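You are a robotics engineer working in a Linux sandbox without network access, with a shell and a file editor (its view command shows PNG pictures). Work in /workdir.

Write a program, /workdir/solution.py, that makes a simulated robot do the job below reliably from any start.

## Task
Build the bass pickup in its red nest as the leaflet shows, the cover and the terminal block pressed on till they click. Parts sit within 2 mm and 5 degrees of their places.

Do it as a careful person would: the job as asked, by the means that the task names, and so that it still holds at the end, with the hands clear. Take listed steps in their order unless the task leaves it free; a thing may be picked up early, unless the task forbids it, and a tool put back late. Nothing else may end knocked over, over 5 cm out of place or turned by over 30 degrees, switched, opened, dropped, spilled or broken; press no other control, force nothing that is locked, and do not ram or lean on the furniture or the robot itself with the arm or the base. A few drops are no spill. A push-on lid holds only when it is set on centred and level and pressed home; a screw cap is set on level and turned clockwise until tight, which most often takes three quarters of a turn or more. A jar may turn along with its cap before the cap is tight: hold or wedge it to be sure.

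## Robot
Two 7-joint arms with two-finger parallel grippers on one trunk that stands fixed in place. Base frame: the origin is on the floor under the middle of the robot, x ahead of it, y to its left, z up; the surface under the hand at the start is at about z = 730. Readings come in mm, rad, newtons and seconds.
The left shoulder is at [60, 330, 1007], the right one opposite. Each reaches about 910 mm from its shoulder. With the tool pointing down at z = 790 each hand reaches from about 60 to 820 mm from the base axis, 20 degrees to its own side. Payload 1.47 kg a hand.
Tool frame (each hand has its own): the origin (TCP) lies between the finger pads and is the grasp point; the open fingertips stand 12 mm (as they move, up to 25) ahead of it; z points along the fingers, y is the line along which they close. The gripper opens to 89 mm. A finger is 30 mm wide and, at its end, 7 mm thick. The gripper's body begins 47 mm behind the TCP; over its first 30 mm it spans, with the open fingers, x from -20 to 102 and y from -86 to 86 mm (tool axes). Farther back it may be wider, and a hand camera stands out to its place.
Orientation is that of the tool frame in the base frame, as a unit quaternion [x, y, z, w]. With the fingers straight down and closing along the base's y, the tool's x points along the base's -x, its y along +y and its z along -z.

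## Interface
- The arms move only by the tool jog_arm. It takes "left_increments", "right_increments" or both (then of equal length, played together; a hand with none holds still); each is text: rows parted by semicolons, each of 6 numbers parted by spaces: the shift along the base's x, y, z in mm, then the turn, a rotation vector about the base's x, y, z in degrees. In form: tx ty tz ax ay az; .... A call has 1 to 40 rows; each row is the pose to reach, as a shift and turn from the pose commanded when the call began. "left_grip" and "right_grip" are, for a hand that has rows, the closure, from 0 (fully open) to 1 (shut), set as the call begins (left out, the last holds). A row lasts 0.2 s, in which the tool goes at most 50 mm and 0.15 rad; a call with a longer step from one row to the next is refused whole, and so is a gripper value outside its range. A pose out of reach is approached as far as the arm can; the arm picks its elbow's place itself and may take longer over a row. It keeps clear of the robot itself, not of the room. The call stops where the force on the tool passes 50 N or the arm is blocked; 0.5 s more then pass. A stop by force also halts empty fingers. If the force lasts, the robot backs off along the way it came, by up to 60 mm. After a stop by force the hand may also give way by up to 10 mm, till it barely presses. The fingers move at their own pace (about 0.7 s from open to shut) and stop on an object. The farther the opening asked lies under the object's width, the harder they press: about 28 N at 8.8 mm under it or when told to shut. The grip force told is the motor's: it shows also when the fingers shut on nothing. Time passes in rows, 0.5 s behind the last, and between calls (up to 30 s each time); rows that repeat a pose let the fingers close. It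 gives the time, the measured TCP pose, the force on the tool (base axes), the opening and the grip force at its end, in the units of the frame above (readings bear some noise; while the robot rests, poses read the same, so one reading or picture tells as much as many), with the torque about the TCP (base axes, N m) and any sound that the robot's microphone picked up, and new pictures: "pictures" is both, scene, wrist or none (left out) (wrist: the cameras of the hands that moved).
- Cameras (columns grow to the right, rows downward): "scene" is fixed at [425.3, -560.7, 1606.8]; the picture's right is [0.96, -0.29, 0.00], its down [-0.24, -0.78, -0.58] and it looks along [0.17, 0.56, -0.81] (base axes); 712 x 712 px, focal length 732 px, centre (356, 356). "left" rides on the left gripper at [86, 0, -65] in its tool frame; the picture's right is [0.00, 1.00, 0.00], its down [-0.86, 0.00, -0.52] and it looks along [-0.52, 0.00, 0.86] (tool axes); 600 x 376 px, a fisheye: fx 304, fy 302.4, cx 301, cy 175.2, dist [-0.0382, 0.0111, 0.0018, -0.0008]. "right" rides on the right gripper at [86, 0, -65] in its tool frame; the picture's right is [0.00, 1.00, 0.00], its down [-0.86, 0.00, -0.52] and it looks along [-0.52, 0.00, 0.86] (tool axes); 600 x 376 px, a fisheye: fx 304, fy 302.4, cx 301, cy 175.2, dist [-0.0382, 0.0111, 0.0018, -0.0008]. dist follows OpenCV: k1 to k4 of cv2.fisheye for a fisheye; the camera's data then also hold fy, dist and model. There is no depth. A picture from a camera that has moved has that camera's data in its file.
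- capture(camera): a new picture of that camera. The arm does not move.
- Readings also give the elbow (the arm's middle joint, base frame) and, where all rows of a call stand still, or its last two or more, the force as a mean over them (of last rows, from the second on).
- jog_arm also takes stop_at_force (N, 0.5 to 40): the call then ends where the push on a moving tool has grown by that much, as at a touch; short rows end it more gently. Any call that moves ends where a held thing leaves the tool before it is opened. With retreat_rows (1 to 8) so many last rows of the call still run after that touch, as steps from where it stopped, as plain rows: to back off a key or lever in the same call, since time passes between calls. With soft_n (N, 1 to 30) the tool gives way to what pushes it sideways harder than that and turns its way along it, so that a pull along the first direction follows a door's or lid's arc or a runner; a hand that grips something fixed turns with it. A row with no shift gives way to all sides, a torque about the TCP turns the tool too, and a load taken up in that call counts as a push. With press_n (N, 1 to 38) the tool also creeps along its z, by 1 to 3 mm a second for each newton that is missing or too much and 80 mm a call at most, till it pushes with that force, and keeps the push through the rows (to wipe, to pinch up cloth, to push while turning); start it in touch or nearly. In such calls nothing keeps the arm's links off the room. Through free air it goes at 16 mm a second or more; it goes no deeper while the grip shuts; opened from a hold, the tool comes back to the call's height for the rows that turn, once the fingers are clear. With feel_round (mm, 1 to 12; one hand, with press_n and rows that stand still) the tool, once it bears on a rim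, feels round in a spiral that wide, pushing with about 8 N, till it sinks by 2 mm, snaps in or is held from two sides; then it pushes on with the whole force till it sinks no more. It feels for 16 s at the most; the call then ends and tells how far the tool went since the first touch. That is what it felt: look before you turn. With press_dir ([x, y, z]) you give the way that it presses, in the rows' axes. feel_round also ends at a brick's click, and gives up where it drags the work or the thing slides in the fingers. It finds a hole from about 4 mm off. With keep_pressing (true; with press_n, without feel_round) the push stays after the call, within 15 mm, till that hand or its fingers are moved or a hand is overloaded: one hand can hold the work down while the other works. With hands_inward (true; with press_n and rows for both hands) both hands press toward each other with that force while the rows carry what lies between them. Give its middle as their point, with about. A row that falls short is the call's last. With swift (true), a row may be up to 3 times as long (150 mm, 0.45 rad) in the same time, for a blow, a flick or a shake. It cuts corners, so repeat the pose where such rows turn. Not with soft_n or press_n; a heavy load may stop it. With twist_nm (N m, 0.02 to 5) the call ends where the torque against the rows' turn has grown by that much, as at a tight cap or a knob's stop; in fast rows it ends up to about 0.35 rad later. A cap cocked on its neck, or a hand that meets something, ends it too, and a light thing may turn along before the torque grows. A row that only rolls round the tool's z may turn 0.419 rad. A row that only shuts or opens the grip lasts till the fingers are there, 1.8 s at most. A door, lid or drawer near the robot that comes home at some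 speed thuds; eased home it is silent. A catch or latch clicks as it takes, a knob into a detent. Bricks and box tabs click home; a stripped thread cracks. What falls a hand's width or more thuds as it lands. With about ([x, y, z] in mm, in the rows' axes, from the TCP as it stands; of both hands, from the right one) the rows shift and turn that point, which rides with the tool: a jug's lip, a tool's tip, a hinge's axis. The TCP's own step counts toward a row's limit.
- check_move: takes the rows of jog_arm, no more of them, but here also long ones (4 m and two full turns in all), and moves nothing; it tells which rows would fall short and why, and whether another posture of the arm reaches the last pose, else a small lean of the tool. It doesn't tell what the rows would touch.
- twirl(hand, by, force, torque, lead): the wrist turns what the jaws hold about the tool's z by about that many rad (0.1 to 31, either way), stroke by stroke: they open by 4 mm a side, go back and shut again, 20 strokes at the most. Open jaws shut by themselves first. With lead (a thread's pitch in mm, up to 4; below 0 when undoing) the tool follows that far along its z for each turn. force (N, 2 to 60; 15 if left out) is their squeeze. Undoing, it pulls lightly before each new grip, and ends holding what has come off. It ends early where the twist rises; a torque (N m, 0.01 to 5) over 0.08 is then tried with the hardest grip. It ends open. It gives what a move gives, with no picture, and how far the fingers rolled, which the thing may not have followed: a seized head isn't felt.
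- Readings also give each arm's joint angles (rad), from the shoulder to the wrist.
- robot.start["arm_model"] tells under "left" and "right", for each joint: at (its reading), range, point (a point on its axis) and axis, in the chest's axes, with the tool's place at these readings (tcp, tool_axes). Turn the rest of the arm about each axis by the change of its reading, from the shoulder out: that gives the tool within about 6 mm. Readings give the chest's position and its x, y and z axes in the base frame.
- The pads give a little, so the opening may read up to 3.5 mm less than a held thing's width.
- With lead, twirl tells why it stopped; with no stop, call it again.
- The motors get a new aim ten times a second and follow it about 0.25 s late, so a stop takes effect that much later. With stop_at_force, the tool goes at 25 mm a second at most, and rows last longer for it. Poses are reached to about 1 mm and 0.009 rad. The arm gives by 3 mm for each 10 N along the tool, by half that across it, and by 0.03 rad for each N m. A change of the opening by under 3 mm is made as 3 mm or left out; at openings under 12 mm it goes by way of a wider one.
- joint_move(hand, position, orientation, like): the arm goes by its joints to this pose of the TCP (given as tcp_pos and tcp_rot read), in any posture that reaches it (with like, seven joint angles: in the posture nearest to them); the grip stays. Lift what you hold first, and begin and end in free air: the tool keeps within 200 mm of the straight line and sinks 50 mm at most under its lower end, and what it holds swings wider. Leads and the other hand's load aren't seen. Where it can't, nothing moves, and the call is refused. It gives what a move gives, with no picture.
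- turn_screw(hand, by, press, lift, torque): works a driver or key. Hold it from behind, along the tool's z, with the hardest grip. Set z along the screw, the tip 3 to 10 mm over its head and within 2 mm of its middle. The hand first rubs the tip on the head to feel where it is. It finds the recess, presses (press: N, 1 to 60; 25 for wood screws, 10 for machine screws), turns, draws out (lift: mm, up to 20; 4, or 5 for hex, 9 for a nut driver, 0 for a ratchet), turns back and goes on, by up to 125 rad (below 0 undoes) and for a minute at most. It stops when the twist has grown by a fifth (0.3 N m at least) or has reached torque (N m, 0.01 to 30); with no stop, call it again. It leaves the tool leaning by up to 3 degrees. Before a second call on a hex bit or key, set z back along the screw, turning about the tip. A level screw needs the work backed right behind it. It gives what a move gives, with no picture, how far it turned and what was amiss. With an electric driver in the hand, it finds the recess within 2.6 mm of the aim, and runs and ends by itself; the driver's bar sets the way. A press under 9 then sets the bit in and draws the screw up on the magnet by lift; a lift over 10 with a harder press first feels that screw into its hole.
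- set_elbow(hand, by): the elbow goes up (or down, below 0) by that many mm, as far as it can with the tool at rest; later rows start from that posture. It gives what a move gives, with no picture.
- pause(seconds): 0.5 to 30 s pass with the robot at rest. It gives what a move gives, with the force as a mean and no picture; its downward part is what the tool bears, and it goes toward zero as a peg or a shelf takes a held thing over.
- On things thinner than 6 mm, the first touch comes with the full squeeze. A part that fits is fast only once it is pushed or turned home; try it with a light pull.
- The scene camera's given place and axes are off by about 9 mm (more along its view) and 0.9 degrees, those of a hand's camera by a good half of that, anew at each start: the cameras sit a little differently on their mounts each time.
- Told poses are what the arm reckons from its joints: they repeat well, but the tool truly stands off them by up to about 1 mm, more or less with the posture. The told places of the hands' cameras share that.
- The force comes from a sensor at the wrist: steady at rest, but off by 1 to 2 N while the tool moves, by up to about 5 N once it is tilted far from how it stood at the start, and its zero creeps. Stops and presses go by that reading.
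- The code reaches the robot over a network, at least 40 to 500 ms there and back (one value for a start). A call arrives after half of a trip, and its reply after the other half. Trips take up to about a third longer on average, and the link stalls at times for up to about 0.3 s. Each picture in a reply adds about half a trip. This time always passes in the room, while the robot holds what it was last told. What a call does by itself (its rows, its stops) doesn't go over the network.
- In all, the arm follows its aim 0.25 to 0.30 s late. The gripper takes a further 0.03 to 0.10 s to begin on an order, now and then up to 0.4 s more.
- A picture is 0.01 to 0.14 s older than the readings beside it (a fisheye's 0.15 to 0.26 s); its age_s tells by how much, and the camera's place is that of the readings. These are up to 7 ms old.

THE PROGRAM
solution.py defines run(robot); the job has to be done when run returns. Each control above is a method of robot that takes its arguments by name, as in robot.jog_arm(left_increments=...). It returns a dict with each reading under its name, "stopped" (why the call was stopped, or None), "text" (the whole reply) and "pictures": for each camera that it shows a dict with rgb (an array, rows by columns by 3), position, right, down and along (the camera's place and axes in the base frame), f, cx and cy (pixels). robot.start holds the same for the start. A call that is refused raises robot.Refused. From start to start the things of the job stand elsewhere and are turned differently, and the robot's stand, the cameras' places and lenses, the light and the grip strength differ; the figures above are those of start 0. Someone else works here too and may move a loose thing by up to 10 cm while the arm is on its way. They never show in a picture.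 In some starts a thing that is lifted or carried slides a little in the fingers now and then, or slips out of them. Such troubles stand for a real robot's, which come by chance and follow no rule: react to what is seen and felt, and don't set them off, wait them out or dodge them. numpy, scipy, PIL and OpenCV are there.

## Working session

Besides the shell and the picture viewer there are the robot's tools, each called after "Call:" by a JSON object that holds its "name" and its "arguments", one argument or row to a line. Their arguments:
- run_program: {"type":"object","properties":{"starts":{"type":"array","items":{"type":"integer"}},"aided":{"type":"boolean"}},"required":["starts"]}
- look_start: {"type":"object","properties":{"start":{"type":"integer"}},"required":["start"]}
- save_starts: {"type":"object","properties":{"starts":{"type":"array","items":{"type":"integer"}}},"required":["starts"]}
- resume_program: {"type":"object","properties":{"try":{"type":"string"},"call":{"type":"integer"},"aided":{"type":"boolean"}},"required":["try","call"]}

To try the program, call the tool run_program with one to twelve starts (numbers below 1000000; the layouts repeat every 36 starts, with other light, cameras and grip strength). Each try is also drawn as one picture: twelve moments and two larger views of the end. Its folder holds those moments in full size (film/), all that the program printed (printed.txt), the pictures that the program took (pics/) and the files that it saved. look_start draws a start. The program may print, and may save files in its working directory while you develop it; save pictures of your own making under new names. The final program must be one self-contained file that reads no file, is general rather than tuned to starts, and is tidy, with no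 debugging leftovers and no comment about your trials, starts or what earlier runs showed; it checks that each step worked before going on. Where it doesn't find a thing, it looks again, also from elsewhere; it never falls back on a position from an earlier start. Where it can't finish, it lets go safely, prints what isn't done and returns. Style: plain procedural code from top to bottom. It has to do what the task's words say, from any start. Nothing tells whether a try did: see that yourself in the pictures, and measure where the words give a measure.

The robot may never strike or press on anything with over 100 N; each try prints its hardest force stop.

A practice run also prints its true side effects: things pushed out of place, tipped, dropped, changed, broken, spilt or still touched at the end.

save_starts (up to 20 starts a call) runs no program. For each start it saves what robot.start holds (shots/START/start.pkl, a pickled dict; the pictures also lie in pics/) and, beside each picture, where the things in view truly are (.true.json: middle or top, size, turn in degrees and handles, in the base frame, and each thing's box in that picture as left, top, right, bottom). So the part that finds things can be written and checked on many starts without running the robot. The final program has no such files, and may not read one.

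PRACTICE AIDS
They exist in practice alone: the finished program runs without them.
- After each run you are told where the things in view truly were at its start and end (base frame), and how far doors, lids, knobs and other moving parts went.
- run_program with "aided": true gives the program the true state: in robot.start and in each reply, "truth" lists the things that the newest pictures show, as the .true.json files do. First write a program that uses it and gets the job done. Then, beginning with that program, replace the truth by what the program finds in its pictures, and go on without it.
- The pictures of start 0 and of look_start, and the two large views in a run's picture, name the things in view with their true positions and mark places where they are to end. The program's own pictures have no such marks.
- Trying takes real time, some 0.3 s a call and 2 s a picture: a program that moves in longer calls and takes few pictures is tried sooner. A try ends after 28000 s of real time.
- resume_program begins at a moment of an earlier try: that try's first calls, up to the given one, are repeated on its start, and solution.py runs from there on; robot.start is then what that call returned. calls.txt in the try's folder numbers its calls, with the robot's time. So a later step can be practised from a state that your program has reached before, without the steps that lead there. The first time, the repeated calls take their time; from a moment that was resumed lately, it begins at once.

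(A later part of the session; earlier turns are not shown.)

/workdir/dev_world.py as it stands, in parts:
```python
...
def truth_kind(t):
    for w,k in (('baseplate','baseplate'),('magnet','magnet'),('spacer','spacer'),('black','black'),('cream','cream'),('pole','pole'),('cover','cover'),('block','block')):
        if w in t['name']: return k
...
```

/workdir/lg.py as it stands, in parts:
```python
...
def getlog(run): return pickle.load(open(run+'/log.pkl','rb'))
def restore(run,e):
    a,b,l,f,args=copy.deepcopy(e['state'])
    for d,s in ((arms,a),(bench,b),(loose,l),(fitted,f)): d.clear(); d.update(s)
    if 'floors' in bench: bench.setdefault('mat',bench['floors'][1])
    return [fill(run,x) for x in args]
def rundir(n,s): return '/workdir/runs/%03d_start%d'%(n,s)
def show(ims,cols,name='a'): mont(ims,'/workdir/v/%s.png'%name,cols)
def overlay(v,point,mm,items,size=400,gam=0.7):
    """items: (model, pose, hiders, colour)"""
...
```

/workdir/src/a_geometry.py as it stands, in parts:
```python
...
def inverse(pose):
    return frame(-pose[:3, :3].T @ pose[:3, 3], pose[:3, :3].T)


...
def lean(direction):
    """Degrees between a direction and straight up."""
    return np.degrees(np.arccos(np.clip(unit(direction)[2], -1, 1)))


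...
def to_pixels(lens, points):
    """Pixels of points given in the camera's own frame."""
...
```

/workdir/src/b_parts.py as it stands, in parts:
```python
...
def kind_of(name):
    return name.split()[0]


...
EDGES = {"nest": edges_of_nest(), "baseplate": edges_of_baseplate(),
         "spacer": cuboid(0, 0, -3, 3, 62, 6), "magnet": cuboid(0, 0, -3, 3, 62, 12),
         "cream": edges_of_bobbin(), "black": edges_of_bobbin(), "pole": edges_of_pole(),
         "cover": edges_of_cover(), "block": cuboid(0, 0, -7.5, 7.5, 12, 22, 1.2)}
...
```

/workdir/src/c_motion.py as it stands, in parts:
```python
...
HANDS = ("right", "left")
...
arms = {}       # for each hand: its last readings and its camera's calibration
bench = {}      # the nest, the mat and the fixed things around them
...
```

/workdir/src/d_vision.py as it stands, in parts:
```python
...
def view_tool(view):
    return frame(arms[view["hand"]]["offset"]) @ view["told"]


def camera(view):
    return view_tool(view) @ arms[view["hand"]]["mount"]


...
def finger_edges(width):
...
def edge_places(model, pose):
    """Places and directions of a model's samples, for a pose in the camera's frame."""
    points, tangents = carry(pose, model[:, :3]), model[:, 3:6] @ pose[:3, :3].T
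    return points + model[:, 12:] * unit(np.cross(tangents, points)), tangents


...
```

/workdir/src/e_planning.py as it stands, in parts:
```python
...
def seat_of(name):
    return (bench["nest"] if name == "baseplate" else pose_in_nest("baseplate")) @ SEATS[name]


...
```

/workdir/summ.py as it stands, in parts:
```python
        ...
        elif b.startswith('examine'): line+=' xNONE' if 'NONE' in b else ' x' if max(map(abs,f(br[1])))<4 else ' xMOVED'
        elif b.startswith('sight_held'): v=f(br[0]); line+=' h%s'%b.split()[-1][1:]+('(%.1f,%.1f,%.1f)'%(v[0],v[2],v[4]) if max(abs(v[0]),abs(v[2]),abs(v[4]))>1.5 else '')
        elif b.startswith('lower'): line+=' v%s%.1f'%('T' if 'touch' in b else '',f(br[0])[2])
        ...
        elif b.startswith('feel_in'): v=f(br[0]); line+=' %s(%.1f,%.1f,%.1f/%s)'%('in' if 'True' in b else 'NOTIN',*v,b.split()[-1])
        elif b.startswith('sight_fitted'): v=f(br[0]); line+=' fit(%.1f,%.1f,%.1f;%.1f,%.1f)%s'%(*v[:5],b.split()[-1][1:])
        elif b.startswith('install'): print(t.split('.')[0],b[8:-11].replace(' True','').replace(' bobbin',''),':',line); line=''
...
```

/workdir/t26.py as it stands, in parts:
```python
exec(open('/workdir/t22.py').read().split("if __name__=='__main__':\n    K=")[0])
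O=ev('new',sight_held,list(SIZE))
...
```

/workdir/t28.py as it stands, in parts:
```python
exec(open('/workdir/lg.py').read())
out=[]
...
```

Call:
{"name": "run_program", "arguments": {
  "starts": [216,217,219,220,222],
  "aided": true
}}

```text
start 216: the program ran to its end; ended at 812 s after 256 calls; force stops 0; side effects: none; picture: runs/018_start216/film.png
truly, at the start (base frame, mm): pickup baseplate middle [575.0, 33.0, 750.0], turned -71.0 degrees; bar magnet middle [677.0, 115.0, 751.0], turned -90.0 degrees; maple spacer middle [667.0, 215.0, 751.0], turned -90.0 degrees; maple spacer middle [707.0, 215.0, 751.0], turned -90.0 degrees; black coil bobbin middle [575.0, 257.0, 746.0], turned 57.0 degrees; cream coil bobbin middle [860.0, 243.0, 746.0], turned -26.0 degrees; pole piece middle [540.0, -84.0, 751.0], turned -145.0 degrees; pole piece middle [770.0, -225.0, 751.0], turned -108.0 degrees; pole piece middle [794.0, -367.0, 751.0], turned 1.0 degrees; pole piece middle [508.0, -161.0, 741.0], turned 106.0 degrees; pole piece middle [615.0, -81.0, 751.0], turned -19.0 degrees; pole piece middle [521.0, -187.0, 741.0], turned -69.0 degrees; pole piece middle [717.0, -233.0, 751.0], turned -95.0 degrees; pole piece middle [770.0, -345.0, 751.0], turned 78.0 degrees; pickup cover middle [541.0, -313.0, 750.0], turned 99.0 degrees; terminal block middle [666.0, -254.0, 746.0], turned -23.0 degrees
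truly, at the end (base frame, mm): pickup baseplate middle [703.0, -77.0, 772.0], turned -90.0 degrees; bar magnet middle [703.0, -67.0, 768.0], turned -90.0 degrees; maple spacer middle [683.0, -55.0, 770.0], turned -90.0 degrees; black coil bobbin middle [640.0, 40.0, 751.0], turned 72.0 degrees; cream coil bobbin middle [715.0, -67.0, 778.0], turned -90.0 degrees; pole piece middle [540.0, -84.0, 751.0], turned -145.0 degrees; pole piece middle [770.0, -225.0, 751.0], turned -108.0 degrees; pole piece middle [794.0, -367.0, 751.0], turned 1.0 degrees; pole piece middle [508.0, -161.0, 741.0], turned 106.0 degrees; pole piece middle [611.0, -96.0, 745.0], turned 5.0 degrees; pole piece middle [521.0, -187.0, 741.0], turned -69.0 degrees; pole piece middle [717.0, -233.0, 751.0], turned -95.0 degrees; pole piece middle [770.0, -345.0, 751.0], turned 78.0 degrees; pickup cover middle [541.0, -313.0, 750.0], turned 99.0 degrees; terminal block middle [666.0, -254.0, 746.0], turned -23.0 degrees
Not done: black bobbin, pole 1, pole 2, pole 3, pole 4, pole 5, pole 6, pole 7, pole 8, cover, block

start 217: the program ran to its end; ended at 894 s after 245 calls; force stops 0; side effects: none; picture: runs/018_start217/film.png
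truly, at the start (base frame, mm): pickup baseplate middle [457.0, 234.0, 748.0], turned 57.0 degrees; bar magnet middle [628.0, 265.0, 751.0], turned -90.0 degrees; maple spacer middle [618.0, 365.0, 751.0], turned -90.0 degrees; maple spacer middle [658.0, 365.0, 751.0], turned -90.0 degrees; black coil bobbin middle [703.0, 445.0, 746.0], turned -94.0 degrees; cream coil bobbin middle [805.0, 379.0, 746.0], turned -179.0 degrees; pole piece middle [631.0, -40.0, 751.0], turned 41.0 degrees; pole piece middle [721.0, -12.0, 751.0], turned -112.0 degrees; pole piece middle [509.0, 0.0, 751.0], turned -156.0 degrees; pole piece middle [548.0, 84.0, 751.0], turned -47.0 degrees; pole piece middle [662.0, -47.0, 751.0], turned 150.0 degrees; pole piece middle [588.0, -154.0, 751.0], turned 8.0 degrees; pole piece middle [667.0, -288.0, 751.0], turned 141.0 degrees; pole piece middle [749.0, -246.0, 751.0], turned 132.0 degrees; pickup cover middle [528.0, -229.0, 750.0], turned 65.0 degrees; terminal block middle [715.0, -111.0, 746.0], turned 176.0 degrees
truly, at the end (base frame, mm): pickup baseplate middle [652.0, 73.0, 772.0], turned -90.0 degrees; bar magnet middle [642.0, 170.0, 760.0], turned -82.0 degrees; maple spacer middle [673.0, 92.0, 770.0], turned -90.0 degrees; maple spacer middle [632.0, 83.0, 769.0], turned -90.0 degrees; black coil bobbin middle [703.0, 445.0, 746.0], turned -94.0 degrees; cream coil bobbin middle [805.0, 379.0, 746.0], turned -179.0 degrees; pole piece middle [631.0, -40.0, 751.0], turned 41.0 degrees; pole piece middle [721.0, -12.0, 751.0], turned -112.0 degrees; pole piece middle [509.0, 0.0, 751.0], turned -156.0 degrees; pole piece middle [548.0, 84.0, 751.0], turned -47.0 degrees; pole piece middle [671.0, -60.0, 745.0],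 turned -162.0 degrees; pole piece middle [588.0, -154.0, 751.0], turned 8.0 degrees; pole piece middle [667.0, -288.0, 751.0], turned 141.0 degrees; pole piece middle [749.0, -246.0, 751.0], turned 132.0 degrees; pickup cover middle [528.0, -229.0, 750.0], turned 65.0 degrees; terminal block middle [715.0, -111.0, 746.0], turned 176.0 degrees
Not done: magnet, cream bobbin, black bobbin, pole 1, pole 2, pole 3, pole 4, pole 5, pole 6, pole 7, pole 8, cover, block

start 219: the program ran to its end; ended at 725 s after 217 calls; force stops 0; side effects: none; picture: runs/018_start219/film.png
truly, at the start (base frame, mm): pickup baseplate middle [467.0, 150.0, 748.0], turned 83.0 degrees; bar magnet middle [627.0, 165.0, 751.0], turned -90.0 degrees; maple spacer middle [617.0, 265.0, 751.0], turned -90.0 degrees; maple spacer middle [657.0, 265.0, 751.0], turned -90.0 degrees; black coil bobbin middle [713.0, 141.0, 746.0], turned -168.0 degrees; cream coil bobbin middle [810.0, 302.0, 746.0], turned 36.0 degrees; pole piece middle [549.0, -254.0, 751.0], turned 31.0 degrees; pole piece middle [703.0, -138.0, 751.0], turned 149.0 degrees; pole piece middle [624.0, -426.0, 751.0], turned 158.0 degrees; pole piece middle [668.0, -332.0, 751.0], turned -105.0 degrees; pole piece middle [516.0, -60.0, 751.0], turned -147.0 degrees; pole piece middle [756.0, -266.0, 751.0], turned 17.0 degrees; pole piece middle [754.0, -78.0, 751.0], turned 129.0 degrees; pole piece middle [492.0, -211.0, 751.0], turned -39.0 degrees; pickup cover middle [444.0, -128.0, 745.0], turned 66.0 degrees; terminal block middle [569.0, 0.0, 746.0], turned 162.0 degrees
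truly, at the end (base frame, mm): pickup baseplate middle [652.0, -27.0, 772.0], turned -90.0 degrees; bar magnet middle [642.0, 95.0, 746.0], turned -90.0 degrees; maple spacer middle [632.0, -19.0, 770.0], turned -90.0 degrees; maple spacer middle [672.0, -33.0, 770.0], turned -90.0 degrees; black coil bobbin middle [713.0, 141.0, 746.0], turned -168.0 degrees; cream coil bobbin middle [810.0, 302.0, 746.0], turned 36.0 degrees; pole piece middle [549.0, -254.0, 751.0], turned 31.0 degrees; pole piece middle [703.0, -138.0, 751.0], turned 149.0 degrees; pole piece middle [624.0, -426.0, 751.0], turned 158.0 degrees; pole piece middle [668.0, -332.0, 751.0], turned -105.0 degrees; pole piece middle [516.0, -60.0, 751.0], turned -147.0 degrees; pole piece middle [756.0, -266.0, 751.0], turned 17.0 degrees; pole piece middle [754.0, -78.0, 751.0], turned 129.0 degrees; pole piece middle [492.0, -211.0, 751.0], turned -39.0 degrees; pickup cover middle [444.0, -128.0, 745.0], turned 66.0 degrees; terminal block middle [569.0, 0.0, 746.0], turned 162.0 degrees
Not done: magnet, cream bobbin, black bobbin, pole 1, pole 2, pole 3, pole 4, pole 5, pole 6, pole 7, pole 8, cover, block

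start 220: the program ran to its end; ended at 361 s after 117 calls; force stops 0; side effects: none; picture: runs/018_start220/film.png
truly, at the start (base frame, mm): pickup baseplate middle [513.0, -3.0, 748.0], turned 64.0 degrees; bar magnet middle [678.0, 65.0, 751.0], turned -90.0 degrees; maple spacer middle [668.0, 165.0, 751.0], turned -90.0 degrees; maple spacer middle [708.0, 165.0, 751.0], turned -90.0 degrees; black coil bobbin middle [662.0, 259.0, 746.0], turned 19.0 degrees; cream coil bobbin middle [817.0, 154.0, 746.0], turned -170.0 degrees; pole piece middle [726.0, -395.0, 751.0], turned -76.0 degrees; pole piece middle [529.0, -170.0, 751.0], turned 19.0 degrees; pole piece middle [490.0, -330.0, 741.0], turned -71.0 degrees; pole piece middle [756.0, -283.0, 751.0], turned -116.0 degrees; pole piece middle [626.0, -102.0, 751.0], turned -164.0 degrees; pole piece middle [684.0, -262.0, 751.0], turned -118.0 degrees; pole piece middle [629.0, -343.0, 751.0], turned 165.0 degrees; pole piece middle [807.0, -201.0, 751.0], turned 167.0 degrees; pickup cover middle [547.0, -423.0, 750.0], turned -17.0 degrees; terminal block middle [716.0, -425.0, 746.0], turned -23.0 degrees
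truly, at the end (base frame, mm): pickup baseplate middle [469.0, 6.0, 745.0], turned 46.0 degrees; bar magnet middle [678.0, 65.0, 751.0], turned -90.0 degrees; maple spacer middle [668.0, 165.0, 751.0], turned -90.0 degrees; maple spacer middle [708.0, 165.0, 751.0], turned -90.0 degrees; black coil bobbin middle [662.0, 259.0, 746.0], turned 19.0 degrees; cream coil bobbin middle [817.0, 154.0, 746.0], turned -170.0 degrees; pole piece middle [726.0, -395.0, 751.0], turned -76.0 degrees; pole piece middle [529.0, -170.0, 751.0], turned 19.0 degrees; pole piece middle [490.0, -330.0, 741.0], turned -71.0 degrees; pole piece middle [756.0, -283.0, 751.0], turned -116.0 degrees; pole piece middle [626.0, -102.0, 751.0], turned -164.0 degrees; pole piece middle [684.0, -262.0, 751.0], turned -118.0 degrees; pole piece middle [629.0, -343.0, 751.0], turned 165.0 degrees; pole piece middle [807.0, -201.0, 751.0], turned 167.0 degrees; pickup cover middle [547.0, -423.0, 750.0], turned -17.0 degrees; terminal block middle [716.0, -425.0, 746.0], turned -23.0 degrees
Not done: baseplate, spacer 1, spacer 2, magnet, cream bobbin, black bobbin, pole 1, pole 2, pole 3, pole 4, pole 5, pole 6, pole 7, pole 8, cover, block

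start 222: the program ran to its end; ended at 582 s after 180 calls; force stops 0; side effects: none; picture: runs/018_start222/film.png
truly, at the start (base frame, mm): pickup baseplate middle [593.0, 355.0, 750.0], turned 11.0 degrees; bar magnet middle [627.0, 165.0, 751.0], turned -90.0 degrees; maple spacer middle [617.0, 265.0, 751.0], turned -90.0 degrees; maple spacer middle [657.0, 265.0, 751.0], turned -90.0 degrees; black coil bobbin middle [547.0, 178.0, 746.0], turned 148.0 degrees; cream coil bobbin middle [767.0, 15.0, 746.0], turned 80.0 degrees; pole piece middle [661.0, -142.0, 751.0], turned -124.0 degrees; pole piece middle [586.0, -79.0, 751.0], turned -122.0 degrees; pole piece middle [495.0, -155.0, 751.0], turned 146.0 degrees; pole piece middle [606.0, -217.0, 751.0], turned 75.0 degrees; pole piece middle [623.0, -343.0, 751.0], turned 86.0 degrees; pole piece middle [752.0, -83.0, 751.0], turned 9.0 degrees; pole piece middle [585.0, -30.0, 751.0], turned -165.0 degrees; pole piece middle [670.0, -234.0, 751.0], turned -179.0 degrees; pickup cover middle [455.0, -54.0, 747.0], turned -54.0 degrees; terminal block middle [751.0, -115.0, 746.0], turned -48.0 degrees
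truly, at the end (base frame, mm): bar magnet middle [627.0, 165.0, 751.0], turned -90.0 degrees; maple spacer middle [609.0, 267.0, 743.0], turned -90.0 degrees; black coil bobbin middle [547.0, 178.0, 746.0], turned 148.0 degrees; pole piece middle [495.0, -155.0, 751.0], turned 146.0 degrees; pole piece middle [606.0, -217.0, 751.0], turned 75.0 degrees; pole piece middle [623.0, -343.0, 751.0], turned 86.0 degrees; pole piece middle [752.0, -83.0, 751.0], turned 9.0 degrees; pole piece middle [670.0, -234.0, 751.0], turned -179.0 degrees; pickup cover middle [455.0, -54.0, 747.0], turned -54.0 degrees; terminal block middle [751.0, -115.0, 746.0], turned -48.0 degrees
Not done: spacer 1, spacer 2, magnet, cream bobbin, black bobbin, pole 1, pole 2, pole 3, pole 4, pole 5, pole 6, pole 7, pole 8, cover, block
```

```bash
cd /workdir && python3 summ.py runs/018_start216 runs/018_start217 | cut -c1-1500
```

```text
== runs/018_start216
169 baseplate :  MAP x v-0.1 T(r t-0 c0.3) DROP at [677.07 -56.5  799.94] insert baseplate lost search_near baseplate True [619.74 -13.1 x v0.2 T(r t-0 c5.9 stage) h.46 vT4.4 set_down baseplate True x v0.2 T(r t-0 c0.4) h.47 h.46 vT0.8 feel[-0.6,-0.2,0.1]? in(-0.2,-0.3,-0.7/0.0) fit(0.8,-0.5,-0.4;-0.2,-0.3).56
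380 spacer 1 :  x v-0.4 T(l t-0 c4.4 stage) h.54 vT4.3 set_down spacer True x v0.1 T(r t-0 c1.7) DROP at [ 651.18 -100.01  823.27] insert spacer 1 lost search_near spacer True [ 621.63 -120.84 x vT7.4 T(r t1 c1.7 FAIL) search_near spacer True [ 621.77 -120.79 x vT7.3 T(r t-0 c1.7 FAIL) search_near spacer True [ 621.54 -120.9  x noplan vT8.2 search_near spacer True [ 621.82 -120.78 x v-0.3 T(r t7 c3.7) h.55 h.53 vT3.8 feel[-3.1,2.2,-0.3]? feel[-3.2,-3.5,-0.1]? NOTIN(-6.2,-1.2,1.7/0.0) h.50 h.59 vT2.4 feel[-1.0,-1.2,-0.1] in(-0.8,-0.9,0.7/0.0) fit(0.1,0.9,0.5;-0.1,0.5).72
468 spacer 2 :  x v0.4 T(l t14 c4.3) DROP at [684.54 -35.68 826.13] insert spacer 2 lost search_near spacer True [691.72  42.29 7 x v-0.3 T(l t14 c4.3) h.17 h.21 vT2.5 feel[-2.2,-3.5,-0.8]? in(-2.0,-3.2,-1.7/0.0) fit(-0.0,0.3,-3.9;-0.1,-0.6).70
573 magnet :  x v-0.5 T(l t26 c8.3) DROP at [697.29 -32.19 827.19] insert magnet lost search_near magnet True [686.71  44.01 7 x v-0.1 T(r t6 c5.6) h.62 h.60 v0.6 feel[-2.9,5.1,0.1]? feel[5.2,-6.3,0.1]? in(2.6,-1.7,-0.4/0.0) fit(-0.7,0.4,3.0;-0.1,-0.4).60 fit(0.2,0.5,1.6;-0.1,0.1).66
660 cream :  x v-0.6 T(l t26 c7.4) DROP at [739.49  -6.01 826.25] insert cream bobbin lost search_near cream True [765.08  44.74 74 x v-0.3 T(l t26 c6.8) h.95 h.95 vT5.5 feel[0.7,0.6,-2.7] in(1.0,0.7,0.9/0.0) fit(-0.4,0.2,-0.7;-0.2,-0.4).95
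803 black False :  x v0.0 T(l t20 c5.9) DROP at [678.33 -31.62 834.95] insert black bobbin lost search_near black False search_near black False MAP search_near black False MAP
811.2 c255 cpu 33 elbow (591.2, 15) nest [702.5  -77.23 761.55]
== runs/018_start217
138 baseplate :  MAP x v-0.0 T(l t5 c1.2) DROP at [583.65 129.76 798.94] insert baseplate lost search_near baseplate True [565.34 145.9 x v0.2 T(l t13 c0.3) h.50 h.46 v1.0 feel[0.3,0.0,0.0]? in(0.5,0.0,-0.5/0.0) fit(-0.0,0.3,0.2;-0.1,-0.5).48
253 spacer 1 :  x v0.1 T(l t-0 c0.3) DROP at [673.22  83.84 824.22] insert spacer 1 lost search_near spacer True [676.67 161.61 7 x v0.3 T(l t8 c0.3) h.16 h.40 h.21 vT5.1 feel[-0.7,-2.4,-1.3]? feel[-4.9,1.6,-0.1]? NOTIN(-5.8,-0.4,1.5/0.0) h.28 h.29 h.32 vT2.9 feel[-0.2,-2.5,-0.1]? in(0.3,-2.2,1.1/0.0) fit(0.4,0.1,-3.2;-0.0,1.1).67
312 spacer 2 :  x v-0.4 T(l t-0 c0.3) DROP at [632.21  82.91 822.64] insert spacer 2 lost search_near spacer True [604.58 185.72 7 x v-0.1 T(l t0 c0.5) h.49 h.54 vT1.0 feel[-1.0,0.4,-0.3] in(-0.3,0.3,-0.9/0.0) fit(0.0,-0.7,-0.4;0.1,-0.2).61
890 magnet False :  x v-0.1 T(l t-0 c0.3) DROP at [652.34  83.37 823.07] insert magnet lost search_near magnet True [640.7   10.44 7 noplan x noplan vT3.4 search_near magnet True [641.26  10.47 7 x v0.1 T(r t23 c11.2 FAIL) search_near magnet True [642.06  12.83 7 xNONE search_near magnet True [642.19  12.62 7 xNONE search_near magnet True [642.14  12.16 7 x x vT4.4 T(l t-0 c8.4 stage FAIL) search_near magnet True [642.54  12.1  7 xNONE search_near magnet True [641.28  12.02 7 xNONE search_near magnet True [642.25  12.73 7 xNONE search_near magnet True [641.27  12.2  7 x noplan vT1.5 search_near magnet True [641.59  11.61 7 x vT0.5 T(l t10 c3.1 FAIL) search_near magnet True [642.26  12.42 7 x x v-0.2 T(l t-10 c6.4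 FAIL) search_near magnet True [642.22  12.3  7 xNONE search_near magnet True [642.13  12.65 7 xNONE search_near magnet True [642.06  12.66 7 xNONE search_near magnet True [642.18  11.79 7 xNONE search_near magnet True [641.99  12.07 7 xNONE search_near magnet True [641.57  12.73 7 xNONE search_near magnet True [641.92  12.67 7 search_near magnet True [643.2  166.77 7 xNONE search_near magnet True [655.17 133.97 7 noplan xNONE search_near magnet True [641.24  12.31 7 xNONE search_near magnet True [642.18  12.75 7 xNONE search_near magnet True [642.15  13.56 7 xNONE search_near magnet True [642.15  12.74 7 xNONE search_near magnet True [642.2   12.66 7 search_near magnet False MAP noplan x noplan vT10.8 search_near magnet False
893.7 c244 cpu 51 elbow (585.9, 244) nest [652.31  72.85 761.7 ]
```

```bash
cd /workdir && python3 summ.py runs/018_start219 runs/018_start220 runs/018_start222 | cut -c1-1000; cat > t29.py <<'EOF'
exec(open('/workdir/lg.py').read())
import sys
def tile(run,e,mm=50,size=330):
    args=restore(run,e); v=args[0]; fn=e['fn']
    if fn=='examine': k=args[1]; P=e['result'] if e['result'] is not None else args[2]
    elif fn=='sight_held': k=args[1]; P=view_tool(v)@e['result'][0]
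    elif fn=='sight_fitted': k=kind_of(args[1]); P=seat_of(args[1])@e['result'][0]
    im=overlay(v,P[:3,3],mm,[(EDGES[k],P,[],(0,255,255))],size)
    c=[t for t in v['truth'] or [] if truth_kind(t)==k]
    if c:
        t=min(c,key=lambda t:np.linalg.norm(np.array(t['centre'])-P[:3,3])); d=P[:3,3]-t['centre']
        cv2.putText(im,'%s #%d d%s tilt %d/%d'%(fn[-6:],v['id'],d.round().astype(int),lean(P[:3,2]),t['tilt']),(3,14),0,0.42,(255,255,255),1)
    return im
def tiles(run,ids,**kw):
    L=getlog(run); return [tile(run,e,**kw) for e in L if e['fn'] in('examine','sight_held','sight_fitted') and e['state'][4][0]['id'] in ids]
if __name__=='__main__':
    ims=[]
    for a in sys.argv[1:]:
        r,s,ids=a.split(':'); ims+=tiles(rundir(int(r),int(s)),list(map(int,ids.split(','))))
    show(ims,4)
EOF
grep -n "examine spacer\|sight_held spacer\|sight_fitted spacer" runs/018_start216/log.txt runs/018_start217/log.txt | cut -c6-140
```

```text
== runs/018_start219
139 baseplate :  MAP x v-0.2 T(l t-1 c2.4) DROP at [579.84  41.09 796.87] insert baseplate lost search_near baseplate True [ 568.88   53 x v-0.4 T(l t-6 c1.2) h.45 h.46 vT1.6 feel[0.0,0.5,-0.5]? in(0.1,0.2,-0.7/0.0) fit(-0.0,0.3,-0.0;0.3,-0.5).51
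268 spacer 1 :  x v0.3 T(l t-0 c1.0) DROP at [671.03  19.09 823.11] insert spacer 1 lost search_near spacer True [525.51 154.94 7 x v-0.3 T(r t14 c6.9 FAIL) search_near spacer True [676.98  88.89 7 xMOVED search_near spacer True [667.26 100.55 7 x v0.2 T(l t-0 c1.0) h.40 h.41 h.42 vT1.8 feel[-1.6,-1.9,-0.1]? in(-1.4,-2.1,0.2/0.0) fit(0.1,0.2,-3.4;-0.0,-0.2).53
350 spacer 2 :  x v0.2 T(l t-0 c0.3) DROP at [630.43  17.74 823.65] insert spacer 2 lost search_near spacer True [626.76  87.9  7 x v0.0 T(l t-0 c0.4) h.23 h.32 vT1.4 feel[-2.0,-2.3,-0.5]? in(-1.8,-3.2,-1.0/0.0) fit(-0.1,0.5,-2.4;-0.1,-0.5).62
718 magnet False :  x v0.1 T(l t-0 c0.3) !the held thing left the tool! DROP at [652.13 -16.64 823.25] insert magnet lost search_near magnet True [633.39 105.6  7 x v0.1 T(l t-0 c0.3) !the held thing left the tool! insert magnet lost search_near magnet True [639.37  93.93 7 x v-0.6 T(l t-0 c0.3 FAIL) search_near magnet True [655.61  34.54 7 noplan x noplan vT8.6 search_near magnet True [680.68 -34.4  7 xNONE search_near magnet True [ 640.7   -89.37 noplan x noplan vT5.2 search_near magnet True [643.81 -88.72 7 x x v-0.2 T(r t-12 c5.0 FAIL) search_near magnet True [643.24 -85.97 7 xNONE search_near magnet True [642.82 -86.21 7 xNONE search_near magnet True [ 640.57  -89.67 noplan x noplan vT6.1 search_near magnet True [ 640.25  -88.41 x v-0.1 T(r t4 c2.8 FAIL) search_near magnet True [ 640.35  -89.62 noplan x noplan vT3.9 search_near magnet True [ 640.19  -87.74 xMOVED x v0.2 T(r t-5 c6.5 FAIL) search_near magnet True [ 643.13  -85.96
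723.8 c216 cpu 33 elbow (625.2, 56) nest [652.46 -26.84 761.82]
== runs/018_start220
357 baseplate False :  MAP x v0.0 T(r t5 c0.3 FAIL) search_near baseplate True [507.91  -1.1 x v0.6 T(r t5 c1.9 FAIL) search_near baseplate True [504.81   0.7 x noplan v0.2 search_near baseplate True [495.4    1.3 x v-0.2 T(r t4 c1.2 FAIL) search_near baseplate True [498.34  -0.0 x v-0.2 T(r t-3 c2.8 FAIL) search_near baseplate True [489.25   5.6 x noplan v-0.4 search_near baseplate True [481.29   6.3 x v-0.6 T(r t4 c0.8 FAIL) search_near baseplate True [481.38   5.6 x v-0.1 T(r t-3 c1.2 FAIL) search_near baseplate True [481.29   6.0 x noplan v0.5 search_near baseplate True [469.2    6.7 x v-0.5 T(r t4 c1.6 FAIL) search_near baseplate True [469.78   6.4
360.6 c116 cpu 24 elbow (558.1, 6) nest [ 702.86 -127.05  764.67]
== runs/018_start222
130 baseplate :  MAP x v0.1 T(l t-0 c0.3) DROP at [643.61  32.19 799.19] insert baseplate lost search_near baseplate True [635.01  87.2 x v0.8 T(l t5 c0.3) h.47 h.47 v1.6 feel[-0.4,-1.2,0.6]? in(-0.2,-0.8,0.6/0.0) fit(0.2,-0.1,0.2;0.2,-0.7).52
578 spacer 1 False :  x v0.2 !the held thing left the tool! T(l t-0 c1.0) DROP at [659.92  54.3  822.2 ] insert spacer 1 lost search_near spacer True [490.42 188.81 7 xMOVED search_near spacer True [ 537.08  154.15 noplan x v0.2 T(l t-0 c1.0 FAIL) search_near spacer True [652.77 264.93 7 x v0.2 T(l t-0 c1.0) h.55 h.57 vT3.9 feel[-1.6,1.8,1.4]?the held thing left the tool NOTIN(-1.2,1.5,3.7/0.0) insert spacer 1 lost search_near spacer True [673.71 -19.69 7 x v0.4 T(r t1 c0.8 FAIL) search_near spacer True [674.37  -8.43 7 x noplan v0.2 search_near spacer True [482.9  100.08 7 xMOVED search_near spacer True [477.95 165.92 7 x v-0.1 T(l t-0 c1.0 FAIL) search_near spacer True [617.11 265.09 7 x v0.5 T(l t-0 c1.0) h.51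 h.50 vT6.4 feel[-0.3,-2.8,-0.1]? feel[12.1,0.5,-4.8]? NOTIN(12.1,-2.2,-0.4/0.0) h.62 h.71 vT6.5 feel[-0.3,-2.8,0.0]? feel[-11.3,7.4,-2.9]? NOTIN(-11.7,4.2,2.1/0.0) h.54 vT3.8 set_down spacer True insert spacer 1 back x v0.1 T(l t-0 c1.0) h.64 h.63 vT6.4 feel[0.2,-3.0,-0.1]? fe
581.8 c179 cpu 21 elbow (585.1, 79) nest [652.55 -26.97 760.49]
018_start216/log.txt:30: 177.8 c56 examine spacer #56 [666.97 215.25 750.55] d[-0.82  0.18  0.  ] lean 0
018_start216/log.txt:33: 190.6 c62 sight_held spacer #62 [ 0.24  0.03  0.03 -0.05 -0.03  0.01] 0.54
018_start216/log.txt:36: 208.9 c69 examine spacer #69 [ 579.51 -130.84  742.55] d[-0.69 -1.17  0.  ] lean 0
018_start216/log.txt:45: 239.2 c82 examine spacer #82 [ 621.52 -120.81  740.97] d[-0.1   0.03 -0.  ] lean 1
018_start216/log.txt:52: 263.8 c89 examine spacer #89 [ 622.14 -120.94  741.14] d[ 0.37 -0.15  0.  ] lean 0
018_start216/log.txt:59: 283.7 c96 examine spacer #96 [ 621.31 -120.85  740.71] d[-0.23  0.05 -0.  ] lean 0
018_start216/log.txt:66: 308.6 c103 examine spacer #103 [ 621.54 -120.85  741.01] d[-0.28 -0.07 -0.  ] lean 0
018_start216/log.txt:69: 322.1 c109 sight_held spacer #109 [-0.04 -0.04  0.05 -0.   -0.02 -0.  ] 0.55
018_start216/log.txt:71: 323.9 c110 sight_held spacer #110 [-0.04 -0.05  0.05 -0.   -0.02 -0.01] 0.53
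018_start216/log.txt:77: 363.9 c115 sight_held spacer #115 [ 0.1  -0.04  0.1   0.03  0.    0.05] 0.50
018_start216/log.txt:79: 365.7 c116 sight_held spacer #116 [ 0.16 -0.05  0.19  0.    0.01  0.14] 0.59
018_start216/log.txt:85: 380.4 c122 sight_fitted spacer 1 #122 [ 0.1   0.94  0.49 -0.12  0.48  0.03] 0.72
018_start216/log.txt:87: 388.1 c124 examine spacer #124 [707.08 215.01 750.55] d[ 0.01 -0.57  0.  ] lean 0
018_start216/log.txt:96: 428.8 c139 examine spacer #139 [691.25  38.47 742.55] d[-0.47 -3.82  0.  ] lean 0
018_start216/log.txt:99: 440.2 c145 sight_held spacer #145 [ 0.22 -0.07  0.05  0.01  0.01  0.22] 0.17
018_start216/log.txt:101: 442.1 c146 sight_held spacer #146 [-0.73 -0.09 -0.27  0.01 -0.03  0.27] 0.21
018_start216/log.txt:107: 468.8 c152 sight_fitted spacer 2 #152 [-0.02  0.28 -3.92 -0.06 -0.61  0.14] 0.70
018_start217/log.txt:24: 141.9 c42 examine spacer #42 [617.21 364.45 750.7 ] d[-0.39  0.51  0.  ] lean 0
018_start217/log.txt:33: 172.1 c55 examine spacer #55 [675.76 163.77 767.68] d[-0.91  2.17 -0.3 ] lean 8
018_start217/log.txt:36: 182.2 c61 sight_held spacer #61 [-0.01  0.08  0.05 -0.01  0.01 -0.25] 0.16
018_start217/log.txt:38: 183.9 c62 sight_held spacer #62 [-0.73 -0.27 -0.49  0.11 -0.05  0.68] 0.40
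018_start217/log.txt:40: 185.4 c63 sight_held spacer #63 [ 0.09 -0.25 -0.05  0.05 -0.    0.77] 0.21
018_start217/log.txt:46: 224.4 c68 sight_held spacer #68 [ 0.   -0.04  0.02  0.04  0.    0.13] 0.28
018_start217/log.txt:48: 226.0 c69 sight_held spacer #69 [-0.01 -0.08 -0.08  0.05 -0.01  0.15] 0.29
018_start217/log.txt:50: 227.5 c70 sight_held spacer #70 [-0.13  0.04 -0.07  0.03 -0.01 -0.22] 0.32
018_start217/log.txt:56: 253.6 c76 sight_fitted spacer 1 #76 [ 0.37  0.1  -3.17 -0.03  1.06 -0.55] 0.67
018_start217/log.txt:58: 256.8 c77 examine spacer #77 [657.36 364.41 750.7 ] d[-0.66  0.76  0.  ] lean 0
018_start217/log.txt:67: 286.1 c90 examine spacer #90 [604.81 185.54 739.97] d[ 0.23 -0.18  0.  ] lean 0
018_start217/log.txt:70: 296.3 c96 sight_held spacer #96 [ 0.42  0.06  0.33  0.05  0.05 -0.28] 0.49
018_start217/log.txt:72: 298.0 c97 sight_held spacer #97 [ 0.48  0.04  0.41  0.05  0.05 -0.18] 0.54
018_start217/log.txt:78: 312.9 c103 sight_fitted spacer 2 #103 [ 0.04 -0.69 -0.4   0.11 -0.24  0.23] 0.61
```

```bash
cd /workdir && python3 t29.py 18:216:82,139,146,152 18:217:55,63,76,90; head -12 runs/018_start220/log.txt | cut -c1-250; head -3 runs/018_start222/log.txt | cut -c1-150; grep -h calibrate runs/01[78]_*/log.txt | awk '{print $4,$7,$(NF-7),$(NF-6)}' | tr '\n' ';' | cut -c1-900
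```

```text
  40.2 c11 calibrate right [ 703.44 -127.35  767.93    0.      0.    -89.89] 0.63 [-1.76  0.82  2.11 -0.18  0.65  0.13]
  54.3 c14 calibrate left [ 702.29 -126.75  761.42    0.      0.    -89.64] 0.73 [-0.51 -0.94  4.44  0.11  0.37 -0.34]
  54.3 c14 map_parts baseplate:[514  -4 743] block:[ 717 -425  748]L cream:[815 153 749] cover:[ 548 -423  752] magnet:[677  65 754] spacer:[667 165 754],[707 165 754] black:[662 259 749] pole:[ 630 -342  754],[ 626 -102  754],[ 806 -200  754],[ 685 
  71.2 c16 examine baseplate #16 [513.1   -3.22 743.25] d[-0.55  0.76  0.29] lean 10
  76.4 c19 lower free left [-0.15 -0.46  0.03] F [-0.2  0.3  0.1]
  81.2 c22 take baseplate right tilt 5 cost 0.3 drop 0.0 open 64 seat True w 64.0 FAILED
  88.6 c24 judge baseplate [507.91  -1.17 742.29  -4.08  -6.91  58.41] 1.33
  88.6 c24 judge baseplate [ 486.32  -36.8   739.7     7.86   -4.83 -121.26] 0.74
  88.6 c24 search_near baseplate True [507.91  -1.17 742.29  -4.08  -6.91  58.41]
  94.5 c25 examine baseplate #25 [507.49  -1.07 742.94] d[-0.42  0.1   0.65] lean 8
  99.8 c28 lower free left [-0.03  0.21  0.58] F [-0.5  0.1  0. ]
 104.6 c31 take baseplate right tilt 5 cost 1.9 drop 0.0 open 64 seat True w 64.0 FAILED
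  35.0 c11 calibrate right [652.47 -27.49 759.99  -0.    -0.   -90.39] 0.58 [ -0.75  -6.62 -17.97  -0.54  -1.25  -0.02]
  48.5 c14 calibrate left [652.63 -26.46 760.98   0.     0.   -89.88] 0.69 [ 2.47  2.98  5.78  0.31 -0.08  0.  ]
  48.5 c14 map_parts baseplate:[592 354 741] block:[ 751 -116  744]L cream:[767  14 745] cover:[455 -55 744] magnet:[629 165 749] spacer:[618 264 749]
right 761.79 0.69 [;left 761.18 ] 0.65;right 762.46 -89.91] 0.72;left 761.1 -89.85] 0.69;right 762.8 -90.08] 0.68;left 761.31 -89.88] 0.69;right 762.24 -89.83] 0.67;left 761.45 -89.87] 0.68;right 762.67 0.74 [;left 761.16 0.69 [;right 762.56 0.66 [;left 760.55 -89.89] 0.72;right 762.4 0.71 [;left 761. -90.27] 0.67;right 762.37 -89.98] 0.71;left 761.28 0.64 [;right -127.35 -89.89] 0.63;left -126.75 -89.64] 0.73;right 759.99 0.58 [;left 760.98 [ 2.47;
```

View /workdir/v/a.png

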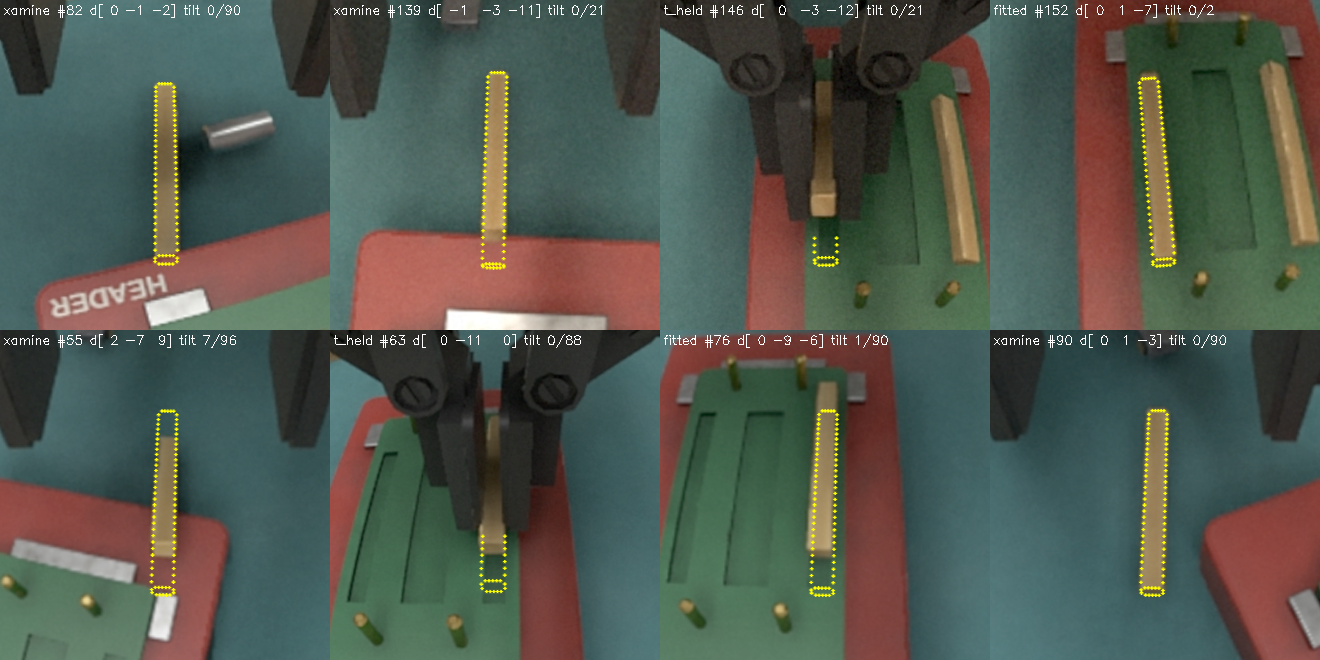

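```bash
cd /workdir && cat > t30.py <<'EOF'
exec(open('/workdir/lg.py').read())
def survey_views(run):
    L=getlog(run); e=[e for e in L if e['fn']=='map_parts'][0]; V=restore(run,e)[0]
    for h in HANDS: arms[h]['offset']=np.zeros(3)
    return V
if __name__=='__main__':
    ims=[]
    for s in (220,222):
        V=survey_views(rundir(18,s)); nest=bench['nest']
        for v in [v for v in V if v['hand']=='right'][-2:]:
            im=v['rgb'][...,::-1].copy(); back=inverse(camera(v))
            for model,P in ((EDGES['nest'],back@nest),(finger_edges(v['width']),inverse(arms['right']['mount']))):
                for q in to_pixels(v,edge_places(model,P)[0]): cv2.circle(im,(int(q[0]*8),int(q[1]*8)),5,(0,255,255),-1,cv2.LINE_AA,3)
            ims.append(im)
    show(ims,2)
EOF
python3 t30.py
```

```text
(no output)
```

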